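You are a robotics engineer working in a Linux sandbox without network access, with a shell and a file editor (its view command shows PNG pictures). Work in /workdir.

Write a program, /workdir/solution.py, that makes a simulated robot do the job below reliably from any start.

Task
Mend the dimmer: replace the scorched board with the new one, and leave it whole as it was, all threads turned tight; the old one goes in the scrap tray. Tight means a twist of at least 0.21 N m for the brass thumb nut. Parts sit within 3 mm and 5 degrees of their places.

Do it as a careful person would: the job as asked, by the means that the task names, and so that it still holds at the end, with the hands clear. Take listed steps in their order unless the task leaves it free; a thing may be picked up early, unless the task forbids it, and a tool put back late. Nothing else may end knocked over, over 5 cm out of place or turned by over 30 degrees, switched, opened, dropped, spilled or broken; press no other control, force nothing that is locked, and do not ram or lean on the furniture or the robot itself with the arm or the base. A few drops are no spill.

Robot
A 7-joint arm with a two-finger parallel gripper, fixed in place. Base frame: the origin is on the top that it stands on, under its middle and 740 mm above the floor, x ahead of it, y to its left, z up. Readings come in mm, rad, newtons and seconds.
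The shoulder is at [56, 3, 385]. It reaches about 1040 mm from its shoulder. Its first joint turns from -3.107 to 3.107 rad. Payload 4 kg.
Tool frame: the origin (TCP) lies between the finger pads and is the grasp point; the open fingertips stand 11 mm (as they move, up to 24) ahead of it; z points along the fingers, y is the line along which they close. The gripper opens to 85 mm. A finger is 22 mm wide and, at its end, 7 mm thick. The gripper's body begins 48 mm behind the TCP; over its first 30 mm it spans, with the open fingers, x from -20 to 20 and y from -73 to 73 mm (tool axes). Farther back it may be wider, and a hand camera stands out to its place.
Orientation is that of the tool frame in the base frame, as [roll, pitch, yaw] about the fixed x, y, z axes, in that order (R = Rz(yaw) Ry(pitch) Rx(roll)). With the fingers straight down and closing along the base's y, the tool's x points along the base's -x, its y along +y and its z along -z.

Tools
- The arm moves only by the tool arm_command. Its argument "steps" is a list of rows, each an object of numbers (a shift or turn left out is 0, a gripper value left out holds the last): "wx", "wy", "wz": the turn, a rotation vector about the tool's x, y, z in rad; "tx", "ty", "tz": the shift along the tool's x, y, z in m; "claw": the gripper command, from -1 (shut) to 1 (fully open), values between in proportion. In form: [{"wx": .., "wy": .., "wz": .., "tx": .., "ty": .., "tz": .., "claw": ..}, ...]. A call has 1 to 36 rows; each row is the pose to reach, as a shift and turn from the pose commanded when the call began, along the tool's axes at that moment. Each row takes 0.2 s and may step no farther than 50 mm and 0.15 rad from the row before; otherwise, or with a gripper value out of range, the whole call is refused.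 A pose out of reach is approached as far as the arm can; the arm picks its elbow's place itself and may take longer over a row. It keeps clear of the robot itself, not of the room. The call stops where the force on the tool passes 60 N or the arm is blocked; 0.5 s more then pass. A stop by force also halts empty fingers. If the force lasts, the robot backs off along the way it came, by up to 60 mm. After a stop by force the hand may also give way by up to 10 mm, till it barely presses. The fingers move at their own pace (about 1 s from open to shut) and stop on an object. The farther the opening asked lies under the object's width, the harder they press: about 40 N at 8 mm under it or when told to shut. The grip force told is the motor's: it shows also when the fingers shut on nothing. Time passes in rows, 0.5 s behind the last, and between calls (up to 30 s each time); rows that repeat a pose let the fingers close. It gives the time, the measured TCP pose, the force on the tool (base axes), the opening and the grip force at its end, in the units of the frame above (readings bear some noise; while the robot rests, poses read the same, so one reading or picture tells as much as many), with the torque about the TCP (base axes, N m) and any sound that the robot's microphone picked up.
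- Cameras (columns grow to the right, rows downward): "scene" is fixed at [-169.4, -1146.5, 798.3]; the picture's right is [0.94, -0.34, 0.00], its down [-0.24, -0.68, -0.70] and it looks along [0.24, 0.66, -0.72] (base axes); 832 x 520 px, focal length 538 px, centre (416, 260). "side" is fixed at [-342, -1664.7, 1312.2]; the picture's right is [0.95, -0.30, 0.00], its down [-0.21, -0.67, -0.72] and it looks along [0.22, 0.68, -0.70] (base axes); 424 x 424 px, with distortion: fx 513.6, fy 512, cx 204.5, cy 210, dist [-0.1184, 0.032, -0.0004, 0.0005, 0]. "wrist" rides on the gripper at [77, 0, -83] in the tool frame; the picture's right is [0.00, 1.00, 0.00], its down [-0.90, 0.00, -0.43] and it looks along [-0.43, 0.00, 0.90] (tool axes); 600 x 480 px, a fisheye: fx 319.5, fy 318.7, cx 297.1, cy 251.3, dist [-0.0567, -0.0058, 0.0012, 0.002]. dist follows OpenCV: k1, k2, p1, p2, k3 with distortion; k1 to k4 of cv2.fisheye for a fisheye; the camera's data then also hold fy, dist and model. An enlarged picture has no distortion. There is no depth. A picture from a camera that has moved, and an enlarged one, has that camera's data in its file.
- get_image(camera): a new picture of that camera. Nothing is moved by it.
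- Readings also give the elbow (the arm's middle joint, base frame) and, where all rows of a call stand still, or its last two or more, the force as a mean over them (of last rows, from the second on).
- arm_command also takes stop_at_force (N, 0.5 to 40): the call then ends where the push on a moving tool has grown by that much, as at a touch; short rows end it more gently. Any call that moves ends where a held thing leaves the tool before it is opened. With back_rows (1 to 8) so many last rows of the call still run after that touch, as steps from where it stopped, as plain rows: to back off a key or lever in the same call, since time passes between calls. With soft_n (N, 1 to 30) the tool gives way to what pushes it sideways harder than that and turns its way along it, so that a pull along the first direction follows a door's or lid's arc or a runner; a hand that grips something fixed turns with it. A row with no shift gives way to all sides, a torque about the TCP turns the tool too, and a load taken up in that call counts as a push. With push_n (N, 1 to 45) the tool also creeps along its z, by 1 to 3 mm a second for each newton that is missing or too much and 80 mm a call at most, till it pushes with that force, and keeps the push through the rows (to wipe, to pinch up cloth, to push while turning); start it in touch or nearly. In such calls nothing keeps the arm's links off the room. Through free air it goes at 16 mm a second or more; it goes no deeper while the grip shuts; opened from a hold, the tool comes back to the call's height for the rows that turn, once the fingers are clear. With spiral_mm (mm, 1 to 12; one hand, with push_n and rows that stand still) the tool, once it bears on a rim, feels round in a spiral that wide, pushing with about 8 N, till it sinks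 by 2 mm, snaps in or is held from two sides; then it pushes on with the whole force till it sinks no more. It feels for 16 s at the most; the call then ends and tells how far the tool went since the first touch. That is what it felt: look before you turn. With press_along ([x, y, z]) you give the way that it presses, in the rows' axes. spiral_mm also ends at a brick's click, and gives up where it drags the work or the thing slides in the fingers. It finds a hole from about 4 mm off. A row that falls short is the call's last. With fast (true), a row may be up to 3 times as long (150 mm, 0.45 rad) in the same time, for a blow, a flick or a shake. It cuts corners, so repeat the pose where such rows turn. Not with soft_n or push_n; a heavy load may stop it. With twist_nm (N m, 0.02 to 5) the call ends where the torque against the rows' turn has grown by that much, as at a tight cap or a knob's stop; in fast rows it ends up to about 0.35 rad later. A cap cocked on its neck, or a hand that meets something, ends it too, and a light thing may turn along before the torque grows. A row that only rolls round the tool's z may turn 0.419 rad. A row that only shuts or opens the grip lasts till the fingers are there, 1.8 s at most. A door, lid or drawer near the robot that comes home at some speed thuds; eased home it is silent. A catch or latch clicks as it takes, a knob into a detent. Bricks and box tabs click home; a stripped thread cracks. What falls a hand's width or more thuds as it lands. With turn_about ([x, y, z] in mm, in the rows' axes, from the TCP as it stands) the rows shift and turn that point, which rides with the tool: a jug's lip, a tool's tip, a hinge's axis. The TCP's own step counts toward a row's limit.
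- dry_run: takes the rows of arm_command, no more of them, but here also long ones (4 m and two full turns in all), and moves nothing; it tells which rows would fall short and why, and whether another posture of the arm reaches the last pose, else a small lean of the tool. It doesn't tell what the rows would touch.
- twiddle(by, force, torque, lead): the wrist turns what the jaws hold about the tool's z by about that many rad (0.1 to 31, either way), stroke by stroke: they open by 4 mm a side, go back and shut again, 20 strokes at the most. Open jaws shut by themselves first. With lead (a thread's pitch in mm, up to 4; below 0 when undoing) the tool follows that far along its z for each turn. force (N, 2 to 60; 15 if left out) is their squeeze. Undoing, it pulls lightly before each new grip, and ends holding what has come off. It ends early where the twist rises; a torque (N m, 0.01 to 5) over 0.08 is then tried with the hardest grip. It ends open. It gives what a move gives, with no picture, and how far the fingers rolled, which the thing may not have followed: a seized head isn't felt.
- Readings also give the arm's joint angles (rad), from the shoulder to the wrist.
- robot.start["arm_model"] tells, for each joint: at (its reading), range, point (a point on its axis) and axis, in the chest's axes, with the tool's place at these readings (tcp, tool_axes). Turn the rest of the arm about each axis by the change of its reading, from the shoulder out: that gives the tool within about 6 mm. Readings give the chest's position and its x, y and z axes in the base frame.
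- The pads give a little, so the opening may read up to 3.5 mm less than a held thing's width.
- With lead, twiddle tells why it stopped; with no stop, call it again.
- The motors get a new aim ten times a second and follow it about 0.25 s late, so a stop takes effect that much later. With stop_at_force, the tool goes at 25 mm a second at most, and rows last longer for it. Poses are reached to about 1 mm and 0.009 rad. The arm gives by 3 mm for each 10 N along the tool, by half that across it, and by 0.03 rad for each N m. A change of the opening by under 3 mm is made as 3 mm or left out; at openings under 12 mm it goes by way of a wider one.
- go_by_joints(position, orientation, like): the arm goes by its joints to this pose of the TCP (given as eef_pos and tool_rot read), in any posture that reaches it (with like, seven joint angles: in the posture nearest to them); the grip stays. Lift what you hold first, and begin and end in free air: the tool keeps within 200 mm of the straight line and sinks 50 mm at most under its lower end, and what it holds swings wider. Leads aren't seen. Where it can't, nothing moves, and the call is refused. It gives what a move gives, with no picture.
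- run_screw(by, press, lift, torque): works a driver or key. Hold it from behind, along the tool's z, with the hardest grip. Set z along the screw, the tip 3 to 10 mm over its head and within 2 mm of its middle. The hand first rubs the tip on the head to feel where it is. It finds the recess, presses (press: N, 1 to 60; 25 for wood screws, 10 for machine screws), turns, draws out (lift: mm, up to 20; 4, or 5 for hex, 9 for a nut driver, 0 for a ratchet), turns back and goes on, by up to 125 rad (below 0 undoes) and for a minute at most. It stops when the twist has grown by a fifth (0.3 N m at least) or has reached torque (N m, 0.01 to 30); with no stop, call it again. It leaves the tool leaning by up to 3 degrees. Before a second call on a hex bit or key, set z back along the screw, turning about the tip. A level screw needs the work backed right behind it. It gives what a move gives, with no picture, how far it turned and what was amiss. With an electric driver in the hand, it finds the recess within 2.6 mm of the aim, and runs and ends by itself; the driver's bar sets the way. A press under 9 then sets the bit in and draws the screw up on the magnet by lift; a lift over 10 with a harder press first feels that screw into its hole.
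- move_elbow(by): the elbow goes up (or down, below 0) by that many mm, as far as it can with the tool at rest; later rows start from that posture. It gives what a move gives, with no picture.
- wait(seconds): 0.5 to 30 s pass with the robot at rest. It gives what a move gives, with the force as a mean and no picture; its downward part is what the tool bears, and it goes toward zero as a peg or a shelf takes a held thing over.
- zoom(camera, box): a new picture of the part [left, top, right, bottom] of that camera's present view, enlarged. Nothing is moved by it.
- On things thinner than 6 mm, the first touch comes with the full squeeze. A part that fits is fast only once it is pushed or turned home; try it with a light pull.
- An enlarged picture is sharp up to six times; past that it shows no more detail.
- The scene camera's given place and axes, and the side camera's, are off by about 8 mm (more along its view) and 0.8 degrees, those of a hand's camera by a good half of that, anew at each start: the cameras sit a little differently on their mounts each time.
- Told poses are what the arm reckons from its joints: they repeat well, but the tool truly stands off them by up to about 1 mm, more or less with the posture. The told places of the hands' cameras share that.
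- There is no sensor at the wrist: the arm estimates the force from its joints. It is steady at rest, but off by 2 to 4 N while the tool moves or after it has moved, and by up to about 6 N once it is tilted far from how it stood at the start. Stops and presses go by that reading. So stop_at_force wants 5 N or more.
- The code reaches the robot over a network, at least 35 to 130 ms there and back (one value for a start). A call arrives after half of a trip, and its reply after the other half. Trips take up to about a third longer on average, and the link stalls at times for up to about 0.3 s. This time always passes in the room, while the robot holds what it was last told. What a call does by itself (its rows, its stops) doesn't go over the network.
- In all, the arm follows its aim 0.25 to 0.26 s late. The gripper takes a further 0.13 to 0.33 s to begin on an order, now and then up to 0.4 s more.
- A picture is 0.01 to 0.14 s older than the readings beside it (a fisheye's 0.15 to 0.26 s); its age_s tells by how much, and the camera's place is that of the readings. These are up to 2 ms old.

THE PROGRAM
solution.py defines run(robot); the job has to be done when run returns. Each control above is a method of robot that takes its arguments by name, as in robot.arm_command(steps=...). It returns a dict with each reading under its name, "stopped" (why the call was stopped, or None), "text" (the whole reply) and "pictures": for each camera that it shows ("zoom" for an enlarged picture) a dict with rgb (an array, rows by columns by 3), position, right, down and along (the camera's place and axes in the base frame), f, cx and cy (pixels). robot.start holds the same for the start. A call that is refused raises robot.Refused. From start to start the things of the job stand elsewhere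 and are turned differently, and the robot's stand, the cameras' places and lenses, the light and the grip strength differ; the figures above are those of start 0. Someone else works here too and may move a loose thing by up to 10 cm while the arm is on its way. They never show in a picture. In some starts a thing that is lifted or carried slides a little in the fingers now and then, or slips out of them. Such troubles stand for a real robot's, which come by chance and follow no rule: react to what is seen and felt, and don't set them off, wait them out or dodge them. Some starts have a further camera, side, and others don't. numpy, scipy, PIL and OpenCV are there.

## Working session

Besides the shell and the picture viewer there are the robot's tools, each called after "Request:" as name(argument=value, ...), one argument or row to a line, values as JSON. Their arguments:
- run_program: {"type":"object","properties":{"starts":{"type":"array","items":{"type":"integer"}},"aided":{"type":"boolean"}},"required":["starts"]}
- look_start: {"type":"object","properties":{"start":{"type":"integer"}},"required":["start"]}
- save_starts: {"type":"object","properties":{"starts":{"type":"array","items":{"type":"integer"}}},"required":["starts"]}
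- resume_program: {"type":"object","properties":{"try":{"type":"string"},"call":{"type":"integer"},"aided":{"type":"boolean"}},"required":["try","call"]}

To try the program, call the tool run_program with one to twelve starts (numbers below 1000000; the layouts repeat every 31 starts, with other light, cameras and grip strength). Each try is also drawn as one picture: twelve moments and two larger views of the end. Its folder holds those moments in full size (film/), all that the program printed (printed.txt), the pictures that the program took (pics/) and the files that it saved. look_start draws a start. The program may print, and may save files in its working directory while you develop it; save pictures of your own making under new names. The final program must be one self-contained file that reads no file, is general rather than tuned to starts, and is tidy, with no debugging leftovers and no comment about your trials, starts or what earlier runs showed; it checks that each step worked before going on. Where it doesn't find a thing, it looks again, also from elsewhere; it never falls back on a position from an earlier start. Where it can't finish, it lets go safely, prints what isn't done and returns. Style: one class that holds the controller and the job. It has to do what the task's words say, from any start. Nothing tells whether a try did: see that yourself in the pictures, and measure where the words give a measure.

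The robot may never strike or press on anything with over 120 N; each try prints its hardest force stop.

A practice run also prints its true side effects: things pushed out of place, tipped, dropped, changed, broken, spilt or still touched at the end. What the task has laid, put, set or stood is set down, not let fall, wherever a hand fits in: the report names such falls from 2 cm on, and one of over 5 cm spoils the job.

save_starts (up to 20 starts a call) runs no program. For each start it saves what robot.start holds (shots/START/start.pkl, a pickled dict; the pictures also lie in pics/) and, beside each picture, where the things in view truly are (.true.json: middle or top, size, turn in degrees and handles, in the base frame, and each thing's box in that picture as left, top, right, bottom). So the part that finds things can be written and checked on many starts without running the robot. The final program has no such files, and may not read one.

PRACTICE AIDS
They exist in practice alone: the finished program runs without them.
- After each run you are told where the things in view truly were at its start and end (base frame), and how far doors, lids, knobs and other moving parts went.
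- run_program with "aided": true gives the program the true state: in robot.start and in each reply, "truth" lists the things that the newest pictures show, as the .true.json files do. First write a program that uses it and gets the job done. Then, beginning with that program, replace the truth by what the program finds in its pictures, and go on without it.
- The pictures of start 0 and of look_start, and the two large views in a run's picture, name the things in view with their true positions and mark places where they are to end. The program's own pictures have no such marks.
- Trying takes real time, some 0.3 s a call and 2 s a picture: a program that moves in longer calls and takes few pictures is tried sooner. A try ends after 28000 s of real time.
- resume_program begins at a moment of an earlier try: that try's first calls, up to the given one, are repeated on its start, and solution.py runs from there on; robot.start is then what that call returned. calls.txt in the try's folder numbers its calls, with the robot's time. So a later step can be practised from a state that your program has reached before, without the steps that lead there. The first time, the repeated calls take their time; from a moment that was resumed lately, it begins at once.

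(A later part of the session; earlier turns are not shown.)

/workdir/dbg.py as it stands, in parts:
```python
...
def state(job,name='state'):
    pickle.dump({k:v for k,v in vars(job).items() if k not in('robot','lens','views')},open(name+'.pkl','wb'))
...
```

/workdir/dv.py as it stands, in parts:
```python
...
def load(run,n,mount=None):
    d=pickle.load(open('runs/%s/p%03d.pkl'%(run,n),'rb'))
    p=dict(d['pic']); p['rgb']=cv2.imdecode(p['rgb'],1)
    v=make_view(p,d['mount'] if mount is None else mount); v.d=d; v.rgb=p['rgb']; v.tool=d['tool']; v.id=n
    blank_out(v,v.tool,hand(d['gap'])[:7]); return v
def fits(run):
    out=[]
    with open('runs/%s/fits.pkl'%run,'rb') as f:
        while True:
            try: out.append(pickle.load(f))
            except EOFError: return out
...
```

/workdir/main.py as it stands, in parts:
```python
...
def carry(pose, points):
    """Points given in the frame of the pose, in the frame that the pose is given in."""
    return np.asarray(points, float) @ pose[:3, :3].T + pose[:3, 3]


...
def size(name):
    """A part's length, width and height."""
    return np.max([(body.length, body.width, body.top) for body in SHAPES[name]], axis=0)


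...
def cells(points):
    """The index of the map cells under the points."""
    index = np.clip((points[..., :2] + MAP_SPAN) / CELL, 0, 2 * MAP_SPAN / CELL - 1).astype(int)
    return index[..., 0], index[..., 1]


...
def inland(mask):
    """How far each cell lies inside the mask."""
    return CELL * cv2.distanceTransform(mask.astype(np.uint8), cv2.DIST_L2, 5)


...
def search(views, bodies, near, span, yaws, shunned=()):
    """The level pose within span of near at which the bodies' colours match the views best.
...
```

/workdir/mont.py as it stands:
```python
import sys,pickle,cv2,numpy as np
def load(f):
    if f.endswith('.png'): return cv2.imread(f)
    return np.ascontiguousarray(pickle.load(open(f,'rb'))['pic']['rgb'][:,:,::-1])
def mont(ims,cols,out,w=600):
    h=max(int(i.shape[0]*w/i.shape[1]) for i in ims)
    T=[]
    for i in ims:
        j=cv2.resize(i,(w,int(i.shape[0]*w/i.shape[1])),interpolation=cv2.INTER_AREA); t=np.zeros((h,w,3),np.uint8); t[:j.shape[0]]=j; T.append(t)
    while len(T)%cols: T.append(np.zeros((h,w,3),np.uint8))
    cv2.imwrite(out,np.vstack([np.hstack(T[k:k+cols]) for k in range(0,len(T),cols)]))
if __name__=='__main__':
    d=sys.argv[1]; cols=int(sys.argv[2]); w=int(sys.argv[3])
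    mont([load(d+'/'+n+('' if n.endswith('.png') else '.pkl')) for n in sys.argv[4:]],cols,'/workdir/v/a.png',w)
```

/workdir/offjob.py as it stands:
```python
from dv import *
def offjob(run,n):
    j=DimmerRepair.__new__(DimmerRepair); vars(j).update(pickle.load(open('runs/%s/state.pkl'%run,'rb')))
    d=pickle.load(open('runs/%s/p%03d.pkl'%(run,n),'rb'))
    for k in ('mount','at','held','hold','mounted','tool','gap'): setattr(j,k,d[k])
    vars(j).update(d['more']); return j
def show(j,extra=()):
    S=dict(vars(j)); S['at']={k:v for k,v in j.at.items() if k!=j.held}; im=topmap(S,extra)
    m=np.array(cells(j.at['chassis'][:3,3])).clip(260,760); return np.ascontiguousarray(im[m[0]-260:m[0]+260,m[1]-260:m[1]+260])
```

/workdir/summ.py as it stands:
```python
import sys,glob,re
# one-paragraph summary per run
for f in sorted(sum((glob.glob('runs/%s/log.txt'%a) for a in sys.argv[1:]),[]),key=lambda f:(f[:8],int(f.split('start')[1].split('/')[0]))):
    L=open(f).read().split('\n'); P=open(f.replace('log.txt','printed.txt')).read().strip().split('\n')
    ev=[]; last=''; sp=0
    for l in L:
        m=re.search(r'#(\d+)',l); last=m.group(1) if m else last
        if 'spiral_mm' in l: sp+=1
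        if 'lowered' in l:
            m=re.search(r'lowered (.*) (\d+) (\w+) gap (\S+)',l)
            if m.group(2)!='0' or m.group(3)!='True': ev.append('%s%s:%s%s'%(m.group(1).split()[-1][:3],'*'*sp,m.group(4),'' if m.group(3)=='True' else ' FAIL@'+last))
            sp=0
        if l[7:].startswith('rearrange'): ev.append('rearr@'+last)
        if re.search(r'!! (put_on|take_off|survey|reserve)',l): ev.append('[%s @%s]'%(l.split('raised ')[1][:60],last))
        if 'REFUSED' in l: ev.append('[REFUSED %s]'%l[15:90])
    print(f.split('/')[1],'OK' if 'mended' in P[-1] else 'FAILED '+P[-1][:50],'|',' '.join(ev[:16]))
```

Request:
run_program(
  starts=[74,75,76,77,78,79,80,81,82,83,84,85],
  aided=true,
)

```text
start 74: the program ran to its end; ended at 1096 s after 595 calls; force stops 0; side effects: none; picture: runs/041_start74/film.png
truly, at the start (base frame, mm): dimmer chassis middle [396.0, 178.0, 57.0], turned -24.0 degrees; new board middle [181.0, 122.0, 24.0], turned 107.0 degrees; vented cover middle [396.0, 178.0, 72.0], turned -24.0 degrees; brass thumb nut middle [311.0, 217.0, 103.0], turned -24.0 degrees; brass thumb nut middle [482.0, 140.0, 103.0], turned -24.0 degrees; scrap top [722.0, 122.0, 4.0], turned 10.0 degrees; leaflet middle [374.0, 412.0, 133.0], turned -1.0 degrees
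truly, at the end (base frame, mm): dimmer chassis middle [396.0, 178.0, 57.0], turned -25.0 degrees; new board middle [396.0, 178.0, 54.0], turned -24.0 degrees; vented cover middle [397.0, 177.0, 72.0], turned -25.0 degrees; brass thumb nut middle [311.0, 217.0, 103.0], turned 19.0 degrees; brass thumb nut middle [482.0, 139.0, 103.0], turned -9.0 degrees; scorched board middle [722.0, 122.0, 28.0], turned 10.0 degrees; scrap top [722.0, 122.0, 4.0], turned 10.0 degrees; leaflet middle [374.0, 412.0, 133.0], turned -1.0 degrees; scrap tray middle [722.0, 122.0, 13.0], turned 10.0 degrees
Trouble: the first nut is not between the fingers.
The dimmer is mended.

start 75: the program ran to its end; ended at 986 s after 540 calls; force stops 0; side effects: none; picture: runs/041_start75/film.png
truly, at the start (base frame, mm): dimmer chassis middle [482.0, 189.0, 57.0], turned -4.0 degrees; new board middle [188.0, 246.0, 24.0], turned -9.0 degrees; vented cover middle [482.0, 189.0, 72.0], turned -4.0 degrees; brass thumb nut middle [388.0, 195.0, 103.0], turned -4.0 degrees; brass thumb nut middle [576.0, 183.0, 103.0], turned -4.0 degrees; scrap top [779.0, 129.0, 4.0], turned -30.0 degrees; leaflet middle [535.0, 432.0, 133.0], turned -14.0 degrees; scrap tray middle [779.0, 129.0, 13.0], turned -30.0 degrees
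truly, at the end (base frame, mm): dimmer chassis middle [482.0, 188.0, 57.0], turned -4.0 degrees; new board middle [481.0, 188.0, 54.0], turned -4.0 degrees; vented cover middle [482.0, 188.0, 72.0], turned -4.0 degrees; brass thumb nut middle [388.0, 194.0, 103.0], turned 45.0 degrees; brass thumb nut middle [575.0, 182.0, 103.0], turned -1.0 degrees; scorched board middle [766.0, 136.0, 28.0], turned -29.0 degrees; scrap top [779.0, 129.0, 4.0], turned -30.0 degrees; leaflet middle [535.0, 432.0, 133.0], turned -14.0 degrees; scrap tray middle [779.0, 129.0, 13.0], turned -30.0 degrees
The dimmer is mended.

start 76: the program ran to its end; ended at 1076 s after 629 calls; force stops 0; side effects: none; picture: runs/041_start76/film.png
truly, at the start (base frame, mm): dimmer chassis middle [519.0, 9.0, 57.0], turned 69.0 degrees; new board middle [192.0, 133.0, 24.0], turned 24.0 degrees; vented cover middle [519.0, 9.0, 72.0], turned 69.0 degrees; brass thumb nut middle [485.0, -78.0, 103.0], turned 69.0 degrees; brass thumb nut middle [552.0, 97.0, 103.0], turned 69.0 degrees; scrap top [773.0, 60.0, 4.0], turned -37.0 degrees
truly, at the end (base frame, mm): dimmer chassis middle [518.0, 9.0, 57.0], turned 69.0 degrees; new board middle [518.0, 9.0, 54.0], turned 69.0 degrees; vented cover middle [517.0, 9.0, 72.0], turned 69.0 degrees; brass thumb nut middle [484.0, -78.0, 103.0], turned 171.0 degrees; brass thumb nut middle [552.0, 97.0, 103.0], turned -174.0 degrees; scorched board middle [773.0, 60.0, 28.0], turned -37.0 degrees; scrap top [773.0, 60.0, 4.0], turned -37.0 degrees; leaflet middle [478.0, 346.0, 133.0], turned 7.0 degrees; scrap tray middle [773.0, 60.0, 13.0], turned -37.0 degrees
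Trouble: the new board does not show where it should.
The dimmer is mended.

start 77: the program ran to its end; ended at 1046 s after 568 calls; force stops 0; side effects: none; picture: runs/041_start77/film.png
truly, at the start (base frame, mm): dimmer chassis middle [528.0, 210.0, 57.0], turned -8.0 degrees; new board middle [516.0, -1.0, 24.0], turned -26.0 degrees; vented cover middle [528.0, 210.0, 72.0], turned -8.0 degrees; brass thumb nut middle [435.0, 222.0, 103.0], turned -8.0 degrees; brass thumb nut middle [621.0, 197.0, 103.0], turned -8.0 degrees; scrap top [825.0, 220.0, 4.0], turned -18.0 degrees
truly, at the end (base frame, mm): dimmer chassis middle [528.0, 210.0, 57.0], turned -8.0 degrees; new board middle [528.0, 209.0, 54.0], turned -8.0 degrees; vented cover middle [527.0, 210.0, 72.0], turned -8.0 degrees; brass thumb nut middle [435.0, 222.0, 103.0], turned 9.0 degrees; brass thumb nut middle [621.0, 197.0, 103.0], turned -62.0 degrees; scorched board middle [813.0, 223.0, 28.0], turned -18.0 degrees; scrap top [825.0, 220.0, 4.0], turned -18.0 degrees; leaflet middle [546.0, 431.0, 133.0], turned 2.0 degrees; scrap tray middle [825.0, 220.0, 13.0], turned -18.0 degrees; masking tape middle [895.0, 456.0, 13.0], turned 0.0 degrees
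The dimmer is mended.

start 78: the program ran to its end; ended at 1075 s after 575 calls; force stops 0; side effects: none; picture: runs/041_start78/film.png
truly, at the start (base frame, mm): dimmer chassis middle [520.0, 89.0, 57.0], turned -23.0 degrees; new board middle [318.0, 55.0, 24.0], turned 75.0 degrees; vented cover middle [520.0, 89.0, 72.0], turned -23.0 degrees; brass thumb nut middle [434.0, 126.0, 103.0], turned -23.0 degrees; brass thumb nut middle [607.0, 52.0, 103.0], turned -23.0 degrees; scrap top [811.0, 88.0, 4.0], turned -24.0 degrees
truly, at the end (base frame, mm): dimmer chassis middle [520.0, 89.0, 57.0], turned -23.0 degrees; new board middle [521.0, 89.0, 54.0], turned -23.0 degrees; vented cover middle [521.0, 89.0, 72.0], turned -23.0 degrees; brass thumb nut middle [434.0, 126.0, 103.0], turned 23.0 degrees; brass thumb nut middle [607.0, 51.0, 103.0], turned 2.0 degrees; scorched board middle [812.0, 87.0, 28.0], turned -25.0 degrees; scrap top [811.0, 88.0, 4.0], turned -24.0 degrees; scrap tray middle [811.0, 88.0, 13.0], turned -24.0 degrees; leaflet middle [555.0, 334.0, 133.0], turned -3.0 degrees
Trouble: the new board is not between the fingers.
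The dimmer is mended.

start 79: the program ran to its end; ended at 953 s after 563 calls; force stops 0; side effects: none; picture: runs/041_start79/film.png
truly, at the start (base frame, mm): dimmer chassis middle [430.0, -3.0, 57.0], turned 0.0 degrees; new board middle [350.0, 125.0, 24.0], turned 161.0 degrees; vented cover middle [430.0, -3.0, 72.0], turned 0.0 degrees; brass thumb nut middle [336.0, -4.0, 103.0], turned 0.0 degrees; brass thumb nut middle [524.0, -2.0, 103.0], turned 0.0 degrees; scrap top [820.0, 86.0, 4.0], turned -35.0 degrees; leaflet middle [452.0, 319.0, 133.0], turned -8.0 degrees
truly, at the end (base frame, mm): dimmer chassis middle [430.0, -3.0, 57.0], turned 0.0 degrees; new board middle [431.0, -3.0, 54.0], turned 0.0 degrees; vented cover middle [430.0, -3.0, 72.0], turned 0.0 degrees; brass thumb nut middle [336.0, -3.0, 103.0], turned 78.0 degrees; brass thumb nut middle [524.0, -2.0, 103.0], turned 49.0 degrees; scorched board middle [820.0, 87.0, 28.0], turned -35.0 degrees; scrap top [820.0, 86.0, 4.0], turned -35.0 degrees; leaflet middle [452.0, 319.0, 133.0], turned -8.0 degrees; scrap tray middle [820.0, 86.0, 13.0], turned -35.0 degrees
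Trouble: the cover does not show where it should.
The dimmer is mended.

start 80: the program ran to its end; ended at 1796 s after 774 calls; force stops 0; side effects: su nut1 on the floor; picture: runs/041_start80/film.png
truly, at the start (base frame, mm): dimmer chassis middle [436.0, 77.0, 57.0], turned -3.0 degrees; new board middle [207.0, 166.0, 24.0], turned 131.0 degrees; vented cover middle [436.0, 77.0, 72.0], turned -3.0 degrees; brass thumb nut middle [342.0, 82.0, 103.0], turned -3.0 degrees; brass thumb nut middle [530.0, 72.0, 103.0], turned -3.0 degrees; scrap top [703.0, 174.0, 4.0], turned -14.0 degrees; scrap tray middle [703.0, 174.0, 13.0], turned -14.0 degrees
truly, at the end (base frame, mm): dimmer chassis middle [436.0, 77.0, 57.0], turned -3.0 degrees; new board middle [436.0, 77.0, 54.0], turned -3.0 degrees; vented cover middle [436.0, 77.0, 72.0], turned -3.0 degrees; brass thumb nut middle [342.0, 83.0, 103.0], turned 101.0 degrees; brass thumb nut middle [883.0, -423.0, -732.0], turned -88.0 degrees; scorched board middle [704.0, 174.0, 28.0], turned -14.0 degrees; scrap top [703.0, 174.0, 4.0], turned -14.0 degrees; scrap tray middle [703.0, 174.0, 13.0], turned -14.0 degrees; leaflet middle [463.0, 406.0, 133.0], turned -11.0 degrees; masking tape middle [845.0, 456.0, 13.0], turned 0.0 degrees
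Trouble: the second nut is not between the fingers.
Trouble: the second nut is not between the fingers.
Trouble: there is no way to move the second nut.
Trouble: the second nut does not show where it should.
Trouble: the fallen second nut was not found.
Trouble: the fallen second nut was not found.
Not done: put the second nut in.

start 81: the program ran to its end; ended at 1241 s after 636 calls; force stops 0; side effects: none; picture: runs/041_start81/film.png
truly, at the start (base frame, mm): dimmer chassis middle [511.0, 95.0, 57.0], turned -17.0 degrees; new board middle [252.0, 146.0, 24.0], turned -63.0 degrees; vented cover middle [510.0, 95.0, 72.0], turned -17.0 degrees; brass thumb nut middle [421.0, 123.0, 103.0], turned -17.0 degrees; brass thumb nut middle [600.0, 67.0, 103.0], turned -17.0 degrees; scrap top [817.0, 106.0, 4.0], turned -6.0 degrees; leaflet middle [545.0, 336.0, 133.0], turned 3.0 degrees; scrap tray middle [817.0, 106.0, 13.0], turned -6.0 degrees
truly, at the end (base frame, mm): dimmer chassis middle [510.0, 95.0, 57.0], turned -17.0 degrees; new board middle [510.0, 95.0, 54.0], turned -17.0 degrees; vented cover middle [510.0, 95.0, 72.0], turned -17.0 degrees; brass thumb nut middle [420.0, 122.0, 103.0], turned 33.0 degrees; brass thumb nut middle [600.0, 67.0, 103.0], turned 108.0 degrees; scorched board middle [804.0, 108.0, 28.0], turned -6.0 degrees; scrap top [817.0, 106.0, 4.0], turned -6.0 degrees; leaflet middle [545.0, 336.0, 133.0], turned 3.0 degrees; scrap tray middle [817.0, 106.0, 13.0], turned -6.0 degrees
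Trouble: the first nut is not between the fingers.
The dimmer is mended.

start 82: the program ran to its end; ended at 949 s after 538 calls; force stops 0; side effects: none; picture: runs/041_start82/film.png
truly, at the start (base frame, mm): dimmer chassis middle [440.0, 44.0, 57.0], turned -34.0 degrees; new board middle [213.0, 80.0, 24.0], turned -68.0 degrees; vented cover middle [440.0, 44.0, 72.0], turned -34.0 degrees; brass thumb nut middle [362.0, 97.0, 103.0], turned -34.0 degrees; brass thumb nut middle [517.0, -9.0, 103.0], turned -34.0 degrees; scrap top [771.0, 134.0, 4.0], turned 17.0 degrees; leaflet middle [454.0, 375.0, 133.0], turned 2.0 degrees; scrap tray middle [771.0, 134.0, 13.0], turned 17.0 degrees
truly, at the end (base frame, mm): dimmer chassis middle [440.0, 43.0, 57.0], turned -34.0 degrees; new board middle [440.0, 44.0, 54.0], turned -34.0 degrees; vented cover middle [440.0, 43.0, 72.0], turned -34.0 degrees; brass thumb nut middle [362.0, 96.0, 103.0], turned -60.0 degrees; brass thumb nut middle [517.0, -10.0, 103.0], turned 17.0 degrees; scorched board middle [772.0, 134.0, 28.0], turned 17.0 degrees; scrap top [771.0, 134.0, 4.0], turned 17.0 degrees; scrap tray middle [771.0, 134.0, 13.0], turned 17.0 degrees; leaflet middle [454.0, 375.0, 133.0], turned 2.0 degrees
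The dimmer is mended.

start 83: the program ran to its end; ended at 976 s after 537 calls; force stops 0; side effects: none; picture: runs/041_start83/film.png
truly, at the start (base frame, mm): dimmer chassis middle [504.0, 70.0, 57.0], turned -23.0 degrees; new board middle [273.0, 112.0, 24.0], turned 82.0 degrees; vented cover middle [504.0, 70.0, 72.0], turned -23.0 degrees; brass thumb nut middle [418.0, 107.0, 103.0], turned -23.0 degrees; brass thumb nut middle [591.0, 33.0, 103.0], turned -23.0 degrees; scrap top [779.0, 19.0, 4.0], turned 1.0 degrees; leaflet middle [531.0, 394.0, 133.0], turned -8.0 degrees
truly, at the end (base frame, mm): dimmer chassis middle [504.0, 70.0, 57.0], turned -23.0 degrees; new board middle [505.0, 70.0, 54.0], turned -23.0 degrees; vented cover middle [505.0, 70.0, 72.0], turned -23.0 degrees; brass thumb nut middle [418.0, 107.0, 103.0], turned -7.0 degrees; brass thumb nut middle [591.0, 33.0, 103.0], turned -86.0 degrees; scorched board middle [781.0, 19.0, 28.0], turned 1.0 degrees; scrap top [779.0, 19.0, 4.0], turned 1.0 degrees; scrap tray middle [779.0, 19.0, 13.0], turned 1.0 degrees; leaflet middle [531.0, 394.0, 133.0], turned -8.0 degrees
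Trouble: the fingers missed the first nut.
The dimmer is mended.

start 84: the program ran to its end; ended at 1026 s after 573 calls; force stops 0; side effects: none; picture: runs/041_start84/film.png
truly, at the start (base frame, mm): dimmer chassis middle [407.0, 109.0, 57.0], turned -8.0 degrees; new board middle [139.0, 131.0, 24.0], turned -89.0 degrees; vented cover middle [407.0, 109.0, 72.0], turned -8.0 degrees; brass thumb nut middle [314.0, 122.0, 103.0], turned -8.0 degrees; brass thumb nut middle [501.0, 96.0, 103.0], turned -8.0 degrees; scrap top [707.0, 129.0, 4.0], turned -30.0 degrees; scrap tray middle [707.0, 129.0, 13.0], turned -30.0 degrees; leaflet middle [422.0, 445.0, 133.0], turned 4.0 degrees
truly, at the end (base frame, mm): dimmer chassis middle [407.0, 109.0, 57.0], turned -8.0 degrees; new board middle [408.0, 109.0, 54.0], turned -8.0 degrees; vented cover middle [408.0, 109.0, 72.0], turned -8.0 degrees; brass thumb nut middle [314.0, 122.0, 103.0], turned -50.0 degrees; brass thumb nut middle [500.0, 96.0, 103.0], turned 55.0 degrees; scorched board middle [708.0, 129.0, 28.0], turned -30.0 degrees; scrap top [707.0, 129.0, 4.0], turned -30.0 degrees; scrap tray middle [707.0, 129.0, 13.0], turned -30.0 degrees; leaflet middle [422.0, 445.0, 133.0], turned 4.0 degrees
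The dimmer is mended.

start 85: the program ran to its end; ended at 1009 s after 571 calls; force stops 0; side effects: none; picture: runs/041_start85/film.png
truly, at the start (base frame, mm): dimmer chassis middle [411.0, 43.0, 57.0], turned 18.0 degrees; new board middle [171.0, -72.0, 24.0], turned -76.0 degrees; vented cover middle [411.0, 43.0, 72.0], turned 18.0 degrees; brass thumb nut middle [321.0, 14.0, 103.0], turned 18.0 degrees; brass thumb nut middle [500.0, 72.0, 103.0], turned 18.0 degrees; scrap top [754.0, -32.0, 4.0], turned 9.0 degrees
truly, at the end (base frame, mm): dimmer chassis middle [411.0, 42.0, 57.0], turned 18.0 degrees; new board middle [411.0, 42.0, 54.0], turned 18.0 degrees; vented cover middle [411.0, 41.0, 72.0], turned 18.0 degrees; brass thumb nut middle [321.0, 13.0, 103.0], turned 7.0 degrees; brass thumb nut middle [500.0, 71.0, 103.0], turned -13.0 degrees; scorched board middle [754.0, -33.0, 28.0], turned 9.0 degrees; scrap top [754.0, -32.0, 4.0], turned 9.0 degrees; leaflet middle [469.0, 321.0, 133.0], turned 5.0 degrees; scrap tray middle [754.0, -32.0, 13.0], turned 9.0 degrees
The dimmer is mended.
```

```bash
cd /workdir; python summ.py '041_*'; grep -c leant runs/041_*/log.txt | grep -v ":0"; n=$(grep -n "put_on second nut" runs/041_start80/log.txt | head -1 | cut -d: -f1); tail -n +$n runs/041_start80/log.txt | grep -v "miss \[" | awk '!/fit p/ || /HELD/' | sed 's/ q \[[^]]*\]//' | cut -c1-190 | head -95
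```

```text
041_start74 OK | [the first nut is not between the fingers @103] boa:0.1 bar:-0.2 cov*:-0.4 nut:-0.6 nut:-0.2
041_start75 OK | boa:-0.3 bar:0.5 cov:-0.2 nut:-0.2 nut:-0.5
041_start76 OK | [the new board does not show where it should @281] boa:0.1 bar:0.8 cov*:-0.2 nut:-0.5 nut:-0.9
041_start77 OK | boa:-0.5 bar:-0.4 cov:0.2 nut:-0.4 nut:-0.8
041_start78 OK | [the new board is not between the fingers @282] boa:0.1 bar:-0.1 cov:-0.1 nut:-0.7 nut:-0.6
041_start79 OK | boa:0.1 bar:0.5 [the cover does not show where it should @356] cov:-0.4 nut:-0.6 nut:-0.3
041_start80 FAILED Not done: put the second nut in. | boa:0.2 bar*:0.0 cov:0.0 nut:-0.7 [the second nut is not between the fingers @476] [the second nut is not between the fingers @554] [there is no way to move the second nut @574] [the second nut does not show where it should @643] [the fallen second nut was not found @718] [the fallen second nut was not found @770]
041_start81 OK | [the first nut is not between the fingers @101] boa:-0.0 bar:0.2 cov:0.4 nut:-0.6 nut:-0.3
041_start82 OK | boa:0.0 bar*:-0.0 cov:-0.1 nut:-0.7 nut:-0.5
041_start83 OK | boa:0.1 bar*:0.7 cov:0.4 [the fingers missed the first nut @369] nut:-0.7 nut:-0.7
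041_start84 OK | boa*:-0.7 bar*:0.2 cov:-0.0 nut:-0.6 nut:-0.7
041_start85 OK | boa:0.1 bar*:-0.4 cov*:-0.6 nut:-0.6 nut:-0.8
[ 830] put_on second nut
[ 830] locate second nut
[ 832]   #461 arm_com 16  t 799.6 [617.4, 81.1, 109.0] F [1.7, 0.9, -0.2] gap 49.3 0.0 
[ 834] pick second nut
[ 835]   #464 arm_com 4  t 802.4 [623.2, 81.4, 81.7] F [0.7, -0.3, -0.9] gap 49.3 0.0 
[ 837]   #467 arm_com 1  t 804.7 [622.2, 81.7, 54.1] F [1.0, 0.8, -1.1] gap 49.3 0.1 
[ 838]   #468 arm_com 1  t 805.6 [622.7, 81.6, 54.7] F [1.1, 0.8, -0.9] gap 49.3 0.1 
[ 839]   #469 arm_com 1  t 806.4 [622.3, 80.0, 54.1] F [1.0, 0.8, -1.3] gap 49.3 0.0 
[ 839]   #470 arm_com 1  t 807.2 [623.2, 80.9, 54.8] F [1.2, 0.8, -0.7] gap 49.3 0.1 
[ 840]   #471 arm_com 6 {'stop_at_force': 10} t 809.0 [623.3, 80.6, 27.4] F [0.9, 1.6, -0.5] gap 49.3 0.0 
[ 841]   #472 arm_com 1  t 809.9 [623.2, 80.6, 27.1] F [1.0, 1.7, -0.5] gap 49.3 0.1 
[ 842]   #473 arm_com 1  t 811.3 [623.3, 80.4, 27.3] F [1.1, 1.2, -0.2] gap 28.8 33.6 
[ 844]  fit p085 nut HELD q 0.94 n 49 [621.98  81.22  -0.33  -0.03] change [-0.78 -0.29 -0.4   0.07  0.02  0.  ]
[ 844]  fit p085 nut HELD q 0.94 n 49 [621.98  81.22  -0.33  -0.03] change [-0.78 -0.29 -0.4   0.07  0.02  0.  ]
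[ 844] set_down chassis
[ 844] locate cover
[ 846]   #476 arm_com 20  t 814.3 [622.8, 80.5, 138.9] F [0.0, 1.1, -0.4] gap 0.0 21.8 ['stopped in row 6: the held thing left the tool; the commanded pose is now the measured one']
[ 846] !! locate raised the second nut is not between the fingers
[ 846] !! set_down raised the second nut is not between the fingers
[ 846] !! put_on raised the second nut is not between the fingers
[ 846] back_off
[ 847]   #477 arm_com 1  t 816.0 [622.6, 80.5, 138.8] F [0.2, 0.5, 0.0] gap 49.6 0.1 
[ 848]   #478 arm_com 9 {'stop_at_force': 25} t 818.4 [622.7, 80.2, 179.3] F [0.4, -0.3, -0.3] gap 49.6 0.1 
[ 848] put_on second nut
[ 848] locate second nut
[ 850]   #479 arm_com 14  t 821.9 [625.4, 56.3, 177.8] F [0.8, 0.2, -0.2] gap 49.6 0.0 
[ 854]   #482 arm_com 17  t 827.2 [645.2, 92.0, 178.1] F [0.4, -0.3, 1.1] gap 49.6 0.0 
[ 858]   #485 arm_com 17  t 832.6 [604.9, 98.3, 178.2] F [0.6, -0.7, 1.2] gap 49.6 0.0 
[ 896]   #488 arm_com 20  t 860.2 [608.4, 54.5, 177.8] F [1.0, 0.9, -0.6] gap 49.6 0.1 
[ 898]   #489 arm_com 17  t 864.2 [610.8, 17.2, 162.4] F [1.3, -1.3, 0.0] gap 49.6 0.1 
[ 903]   #492 arm_com 17  t 869.5 [648.3, 32.6, 162.5] F [0.3, 0.3, 0.5] gap 49.6 0.1 
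[ 908]   #495 arm_com 17  t 874.9 [621.3, 62.5, 162.5] F [0.6, 0.3, -0.4] gap 49.6 0.2 
[ 933] pick second nut
[ 945]   #498 arm_com 1  t 899.7 [621.4, 62.5, 162.6] F [0.6, 0.5, -0.4] gap 49.6 0.1 
[ 947]   #499 arm_com 16  t 903.7 [628.3, 38.0, 82.3] F [2.3, -1.1, 0.3] gap 49.6 0.0 
[ 950]   #502 arm_com 1  t 905.8 [627.6, 38.2, 55.7] F [2.2, -0.8, -1.1] gap 49.6 0.0 
[ 951]   #503 arm_com 6 {'stop_at_force': 10} t 907.7 [627.4, 37.7, 27.4] F [0.7, -1.2, -1.2] gap 49.6 0.1 
[ 952]   #504 arm_com 1  t 908.5 [627.6, 37.7, 27.9] F [0.7, -1.3, -1.1] gap 49.6 0.1 
[ 953]   #505 arm_com 1  t 909.9 [627.6, 37.6, 27.9] F [0.9, -1.5, -1.1] gap 29.1 33.8 
[ 956]  fit p093 nut HELD q 0.84 n 69 [623.77  37.94  16.64  92.18] change [-0.34  0.19 -0.39 -0.15  0.03 -0.  ]
[ 956]  fit p093 nut HELD q 0.84 n 69 [623.77  37.94  16.64  92.18] change [-0.34  0.19 -0.39 -0.16  0.03 -0.  ]
[ 956] set_down chassis
[ 961]   #508 arm_com 20  t 916.5 [657.5, 7.6, 91.1] F [2.4, -0.6, 0.0] gap 29.1 33.9 
[ 963]   #509 arm_com 1  t 917.3 [657.2, 8.1, 78.8] F [2.1, -1.6, -0.4] gap 29.1 33.8 
[ 966]  fit p094 nut HELD q 0.83 n 69 [657.4   18.07  71.9  179.93] change [-0.37 -0.32 -0.    0.33  0.03 -0.  ]
[ 966]  fit p094 nut HELD q 0.83 n 69 [657.4   18.07  71.9  179.93] change [-0.37 -0.32 -0.    0.33  0.03 -0.  ]
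[ 968]   #512 arm_com 11 {'stop_at_force': 9} t 921.5 [657.1, 7.8, 28.8] F [2.4, -0.2, 0.1] gap 29.1 33.7 
[ 969]   #513 arm_com 1  t 922.3 [657.3, 7.5, 29.2] F [2.3, -0.2, 0.2] gap 29.1 34.0 
[ 971]   #514 arm_com 9 {'stop_at_force': 5} t 924.4 [657.7, 6.7, 25.6] F [2.6, -0.7, 1.0] gap 29.1 33.8 ["stopped in row 7: the force on the tool changed by as much as was asked; the comman
[ 971] lowered second nut 0 True gap 0.4 [657.    18.57  17.75 180.  ]
[ 972]   #515 arm_com 1  t 925.6 [656.8, 7.6, 25.5] F [2.6, -0.9, 0.6] gap 49.3 0.0 
[ 973]   #516 arm_com 2  t 926.6 [657.0, 6.7, 80.4] F [3.0, -1.2, 0.4] gap 49.3 0.0 
[ 973] locate second nut
[ 974]   #517 move_el 0 {'by': 120} t 928.8 [656.9, 7.3, 80.8] F [3.0, -2.6, -1.1] gap 49.3 0.0 ['out of reach, approached as far as the arm can: row 1']
[ 976]   #518 arm_com 20  t 933.6 [657.4, 9.4, 176.4] F [1.9, -1.9, -0.7] gap 49.3 0.1 
[ 978]   #519 arm_com 10  t 936.2 [657.4, 10.0, 176.5] F [0.5, -0.3, -0.1] gap 49.3 0.0 
[ 981]   #522 move_el 0 {'by': 120} t 939.4 [657.1, 10.0, 176.4] F [0.3, -0.8, 0.2] gap 49.3 0.1 ['out of reach, approached as far as the arm can: row 1']
[ 984]   #523 arm_com 17  t 943.4 [680.4, 42.6, 175.6] F [1.3, 1.0, -0.8] gap 49.3 0.0 
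[ 988]   #526 arm_com 17  t 948.8 [641.1, 54.1, 176.4] F [1.5, 1.1, -0.4] gap 49.3 0.0 
[1022]   #529 move_el 0 {'by': 120} t 971.2 [641.7, 53.8, 176.6] F [0.5, 1.3, -0.7] gap 49.3 0.1 ['out of reach, approached as far as the arm can: row 1']
[1026]   #530 arm_com 20  t 975.9 [651.5, 31.4, 179.6] F [2.1, 0.7, 0.4] gap 49.3 0.1 
[1029]   #531 arm_com 17  t 979.9 [662.0, 11.8, 179.7] F [-0.4, -0.4, 0.6] gap 49.3 0.1 
[1032]   #534 move_el 0 {'by': 120} t 983.2 [661.5, 11.5, 179.9] F [1.0, 0.3, 0.2] gap 49.3 0.1 ['out of reach, approached as far as the arm can: row 1']
[1035]   #535 arm_com 17  t 987.3 [680.9, -1.7, 177.5] F [0.8, 1.3, 0.0] gap 49.3 0.1 
[1040]   #538 arm_com 17  t 992.6 [655.8, 29.2, 177.8] F [1.5, -1.0, 0.7] gap 49.3 0.1 
[1062] pick second nut
[1072]   #541 move_el 0 {'by': 120} t 1015.0 [655.9, 29.7, 178.2] F [0.7, 0.4, 0.1] gap 49.3 0.1 ['out of reach, approached as far as the arm can: row 1']
[1075]   #542 arm_com 16  t 1018.8 [656.9, 4.9, 81.6] F [0.3, 0.1, 0.2] gap 49.3 0.0 
[1078]   #545 arm_com 1  t 1021.0 [657.2, 3.9, 55.4] F [0.5, -1.6, -0.4] gap 49.3 0.1 
[1078]   #546 arm_com 1  t 1021.8 [655.6, 3.8, 54.3] F [0.9, -1.6, -0.6] gap 49.3 0.1 
[1079]   #547 arm_com 1  t 1022.7 [655.7, 3.7, 54.3] F [0.6, -1.1, -1.0] gap 49.3 0.0 
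[1080]   #548 arm_com 1  t 1023.5 [656.1, 3.2, 54.3] F [0.2, -0.9, -0.8] gap 49.3 0.1 
[1081]   #549 arm_com 6 {'stop_at_force': 10} t 1025.4 [655.9, 3.3, 26.3] F [-0.6, -0.9, -0.5] gap 49.3 0.1 
[1081]   #550 arm_com 1  t 1026.2 [655.9, 3.3, 26.8] F [-0.6, -1.1, -0.5] gap 49.3 0.0 
[1083]   #551 arm_com 1  t 1027.8 [655.8, 2.9, 26.6] F [0.6, -0.2, -1.2] gap 29.6 33.5 
[1086]  fit p102 nut HELD q 0.90 n 50 [655.74   3.15  -0.5   34.54] change [-0.78  0.12 -0.86  0.31  0.33 -0.  ]
[1086]  fit p102 nut HELD q 0.90 n 50 [655.74   3.15  -0.5   34.54] change [-0.77  0.12 -0.86  0.31  0.33 -0.  ]
[1086] set_down chassis
[1086] locate cover
[1088]   #554 arm_com 20  t 1031.4 [655.4, 3.1, 178.8] F [0.9, -0.3, -1.1] gap 0.0 26.0 ['heard: thud', 'stopped in row 8: the held thing left the tool; the commanded pose is now the measure
[1088] !! locate raised the second nut is not between the fingers
[1088] !! set_down raised the second nut is not between the fingers
[1088] !! put_on raised the second nut is not between the fingers
[1088] back_off
[1090]   #555 arm_com 1  t 1033.0 [655.8, 3.1, 179.0] F [1.0, -0.4, -0.9] gap 49.6 0.1 ['heard: thud']
[1091]   #556 arm_com 9 {'stop_at_force': 25} t 1035.4 [655.3, 3.1, 218.5] F [1.0, -0.3, -0.8] gap 49.9 0.1 
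[1091] put_on second nut
[1091] locate second nut
[1093]   #557 arm_com 5  t 1037.2 [680.1, -2.9, 178.1] F [0.8, -0.3, -0.9] gap 49.6 0.1 
[1096]   #560 arm_com 7  t 1040.6 [679.3, 10.9, 178.0] F [-0.2, 0.5, -0.5] gap 49.6 0.0 
[1102]   #563 arm_com 17  t 1046.0 [641.1, 22.9, 178.0] F [0.9, -0.2, 1.0] gap 49.9 0.0 
[1155]   #566 arm_com 20  t 1081.8 [649.4, 92.4, 236.9] F [1.5, -1.2, 0.7] gap 49.6 0.1 
[1157]   #567 arm_com 15  t 1085.4 [655.4, 149.8, 237.3] F [1.3, -1.4, -1.0] gap 49.6 0.0 
[1160]   #570 move_el 0 {'by': 120} t 1088.2 [655.7, 149.9, 237.8] F [1.7, -1.1, -1.1] gap 49.9 0.1 ['out of reach, approached as far as the arm can: row 1']
[1162]   #571 arm_com 17  t 1092.2 [689.5, 171.3, 237.4] F [0.7, 0.7, 0.7] gap 49.9 0.1 
```

```bash
cd /workdir && cat > t_slips.py <<'E'
import glob,re,pickle,numpy as np,main as M
for f in sorted(glob.glob('runs/*/log.txt')):
    run=f.split('/')[1]
    if int(run[:3])<25 or 32<=int(run[:3])<=38: continue
    L=open(f).read().split('\n')
    for i,l in enumerate(L):
        if 'held thing left' in l:
            m=re.search(r'#(\d+).*? t [\d.]+ (\[[^]]*\])',l); call=int(m.group(1)); pos=eval(m.group(2))
            name=next((re.search(r'raised the (.*) is not',x).group(1) for x in L[i:i+12] if 'is not between' in x),'?')
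            key={'first nut':'nut','second nut':'nut','old board':'scorched','new board':'new board'}.get(name,name)
            S=pickle.load(open(f'runs/{run}/state.pkl','rb')); depth=M.inland(S['bench'])
            res=None
            for p in sorted(glob.glob(f'runs/{run}/p*.pkl')):
                d=pickle.load(open(p,'rb'))
                if d['call']>call+3 and d['truth']:
                    c=[t for t in d['truth'] if key in t['name'] and t['centre'][2]<100]
                    if c:
                        t=min(c,key=lambda t:np.hypot(*(np.array(t['centre'][:2])-pos[:2]))); res=(t['centre'],t['tilt'],round(np.hypot(*(np.array(t['centre'][:2])-pos[:2])))); break
            print(run,name,np.round(pos),'edge %.0f'%depth[M.cells(np.array(pos))],res)
E
python t_slips.py
```

```text
027_start28 bar [243. 676. 175.] edge 340 ([247.0, 688.0, 6.0], 0, 13)
027_start28 bar [244. 640. 197.] edge 340 ([240.0, 625.0, 6.0], 0, 15)
029_start17 cover [640.   8. 259.] edge 208 ([587.0, -1.0, 58.0], 67, 54)
030_start24 first nut [460. 127. 158.] edge 224 ([442.0, 8.0, 8.0], 0, 120)
030_start24 bar [298. 315. 128.] edge 274 ([299.0, 319.0, 12.0], 90, 4)
031_start11 new board [598. 488. 138.] edge 268 ([597.0, 492.0, 24.0], 0, 4)
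031_start28 second nut [143. 655. 286.] edge 240 ([170.0, 644.0, 8.0], 180, 29)
039_start24 first nut [550.  93. 213.] edge 190 ([456.0, 43.0, 8.0], 180, 106)
039_start24 first nut [465.  40.  93.] edge 138 ([458.0, 57.0, 8.0], 180, 18)
039_start28 first nut [299. 587. 107.] edge 296 ([302.0, 584.0, 8.0], 0, 4)
040_start62 bar [ 123. -320.  155.] edge 220 ([159.0, -278.0, 6.0], 0, 55)
040_start70 bar [323. 517. 142.] edge 160 ([325.0, 517.0, 85.0], 0, 2)
040_start72 cover [261. 494. 188.] edge 308 ([258.0, 496.0, 48.0], 0, 3)
041_start74 first nut [312. 180. 150.] edge 276 ([334.0, 28.0, 63.0], 0, 154)
041_start78 new board [318.  54. 110.] edge 254 ([317.0, 56.0, 24.0], 0, 2)
041_start80 second nut [623.  80. 139.] edge 178 ([622.0, 37.0, 8.0], 180, 44)
041_start80 second nut [655.   3. 179.] edge 100 ([883.0, -423.0, -732.0], 180, 483)
041_start81 first nut [421. 123. 224.] edge 268 ([513.0, -47.0, 71.0], 104, 193)
```

View /workdir/runs/041_start80/film.png

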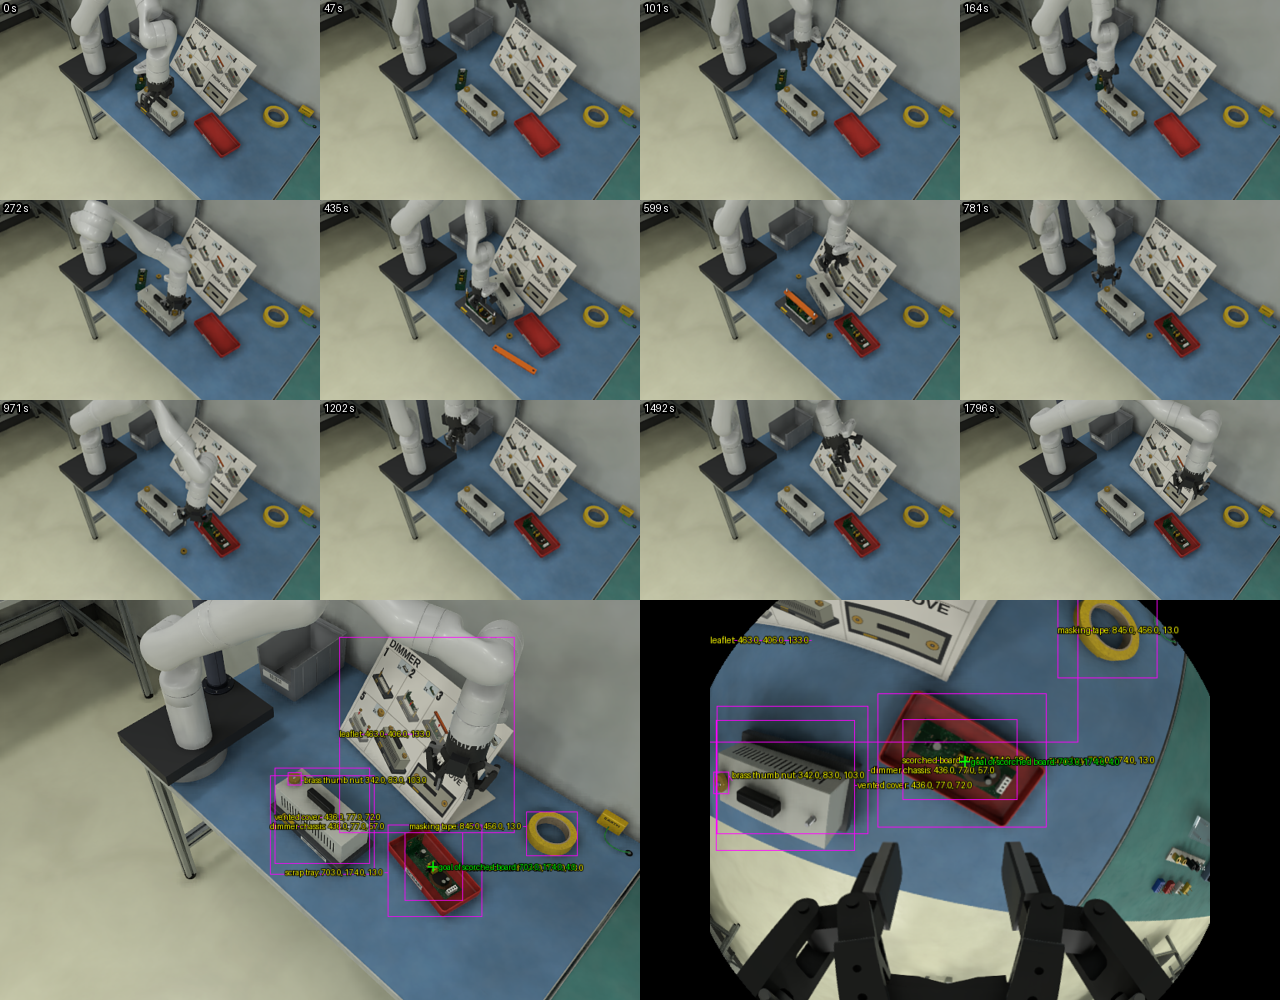

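```bash
cd /workdir && n=$(grep -n "#557 " runs/041_start80/log.txt | head -1 | cut -d: -f1); tail -n +$n runs/041_start80/log.txt | python -c "
import sys,re
best=None
def flush():
    global best
    if best: print('      best fit',best[1][7:110]); best=None
for l in sys.stdin:
    m=re.search(r'fit p\d+ .* q ([\d.]+)',l)
    if m:
        if not best or float(m.group(1))>best[0]: best=(float(m.group(1)),l)
    elif 'miss [' in l or 'move_el' in l: pass
    elif '#' in l: flush()
    else: flush(); print(l.rstrip()[:120])
flush()
"
```

```text
      best fit  fit p105 nut  q 0.66 n 102 [661.25 159.35  67.51  13.85] change [ 3.4   2.54  0.07 -0.18 -0.18 -0.01]

      best fit  fit p108 nut  q 0.60 n 269 [ 672.46  172.67   20.31 -151.75] change [-0.45  0.    2.65  0.   -5.02  0.
[1193] !! put_on raised there is no way to move the second nut
[1193] back_off
[1208] put_on second nut
[1208] locate second nut
      best fit  fit p111 nut  q 0.51 n 98 [643.65 183.53  20.31   8.75] change [ -2.79  -0.     6.1    0.   -14.13   0
      best fit  fit p121 nut  q 0.55 n 371 [660.58 183.16   6.21  18.72] change [-1.71 -0.88 -4.17  0.96  2.81  0.09]

      best fit  fit p124 nut  q 0.56 n 121 [706.22 192.72  34.54 168.26] change [-0.99  4.62  0.03  1.22  0.17 -0.01]

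      best fit  fit p127 nut  q 0.57 n 262 [701.12 188.86  38.41 175.28] change [ 1.57 -2.67  0.08 -0.19 -0.13 -0.02]

[1751] pick second nut
      best fit  fit p128 nut  q 0.42 n 81 [700.7  189.33  38.41 -12.5 ] change [-0.52 -0.13 -0.32  0.    1.58 -0.63]

[1764] !! pick raised the second nut does not show where it should
[1764] !! put_on raised the second nut does not show where it should
[1764] back_off
[1765] put_on second nut
[1765] locate second nut
      best fit  fit p131 nut  q 0.56 n 84 [ 710.01  166.86   25.32 -136.49] change [  6.13  -2.01   4.05  -0.31 -12.64
      best fit  fit p134 nut  q 0.57 n 217 [ 701.78  163.86   25.89 -129.74] change [ 0.64  1.96 -3.28 10.71  2.11  0.
      best fit  fit p144 nut  q 0.50 n 628 [865.55 513.75  21.81 117.4 ] change [ 0.55 -0.54 -0.03 -1.35 -0.31 -0.5 ]

      best fit  fit p147 nut  q 0.56 n 107 [705.9  177.46  41.31 -47.82] change [ 5.01 -0.    3.5   0.   -0.5   0.  ]

      best fit  fit p150 nut  q 0.52 n 249 [687.05 186.31  47.53 -49.39] change [ 3.57 -1.36 -0.5  -0.54  1.44  0.01]

[2349] !! locate raised the fallen second nut was not found
[2349] !! put_on raised the fallen second nut was not found
[2349] back_off
[2359] put_on second nut
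[2359] locate second nut
      best fit  fit p153 nut  q 0.52 n 213 [ 635.08  191.75   53.87 -151.12] change [  3.95  -2.58  -0.98 -20.77  -2.8
      best fit  fit p163 nut  q 0.50 n 385 [666.74 193.04  11.17  59.06] change [-1.32  5.45 -4.6  -5.54 -6.4  -0.03]

      best fit  fit p166 nut  q 0.48 n 181 [694.35 169.27  20.31 173.01] change [ 0.49 -0.   -0.6   0.    1.35  0.  ]

[2877] !! locate raised the fallen second nut was not found
[2877] !! put_on raised the fallen second nut was not found
[2877] back_off
[2887] back_off
```

```bash
cd /workdir && cat > t_q.py <<'E'
import glob,re,pickle,numpy as np,main as M,itertools
from dv import load
from offjob import offjob
for run in sorted(glob.glob('runs/0[34]*')):
    run=run[5:]
    if int(run[:3])<35: continue
    F=open(f'runs/{run}/fits.pkl','rb'); A=[]
    while True:
        try: A.append(pickle.load(F))
        except EOFError: break
    for id,g in itertools.groupby(A,lambda f:f['id']):
        g=[f for f in g if f['reach']==4 and f['pivot'] is None]
        if len(g)<6: continue
        f=max(g,key=lambda f:f['q']); name={'nut':'first nut','board':'new board'}.get(f['name'],f['name'])
        d=pickle.load(open(f'runs/{run}/p%03d.pkl'%id,'rb'))
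        c=M.carry(f['pose'],(0,0,M.size(name)[2]/2))
        T=[t for t in d['truth'] or [] if f['name'] in t['name']]
        e=min([np.linalg.norm(np.array(t['centre'])-c) for t in T],default=-1)
        print(run,id,f['name'],'q %.2f'%f['q'],'err %.0f'%e)
E
python t_q.py | awk '{k=$1" "$3; a[k]=a[k]" "$5"("$7")"; if(!(k in o)){o[k]=++n; K[n]=k}} END{for(i=1;i<=n;i++) print K[i] a[K[i]]}'
```

```text
035_start28 nut 0.71(1) 0.89(2) 0.80(1) 0.94(1)
036_start24 bar 0.88(0) 0.76(1) 0.89(1) 0.85(0)
037_start17 cover 0.90(3) 0.80(2) 0.89(2) 0.76(3)
038_start26 nut 0.69(141) 0.75(117) 0.65(122) 0.86(2) 0.94(2)
038_start26 bar 0.95(2) 0.76(2)
038_start26 board 0.88(2) 0.86(2)
038_start26 cover 0.57(8) 0.82(2)
039_start24 nut 0.80(1) 0.90(1) 0.82(0) 0.90(1) 0.88(1) 0.96(1)
039_start28 nut 0.85(2) 0.98(1)
040_start62 bar 0.88(2) 0.85(2)
040_start70 bar 0.75(1) 0.71(1)
040_start72 cover 0.86(1) 0.84(1)
041_start74 nut 0.92(2) 0.97(2)
041_start78 board 0.84(1) 0.86(1)
041_start80 nut 0.84(6) 0.89(2) 0.89(2) 0.96(2) 0.66(333) 0.60(351) 0.51(367) 0.54(339) 0.56(383) 0.57(377) 0.55(379) 0.54(377) 0.50(677) 0.56(374) 0.52(369) 0.52(318) 0.47(341) 0.48(369)
041_start81 nut 0.85(1) 0.89(6) 0.85(1) 0.94(1)
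```

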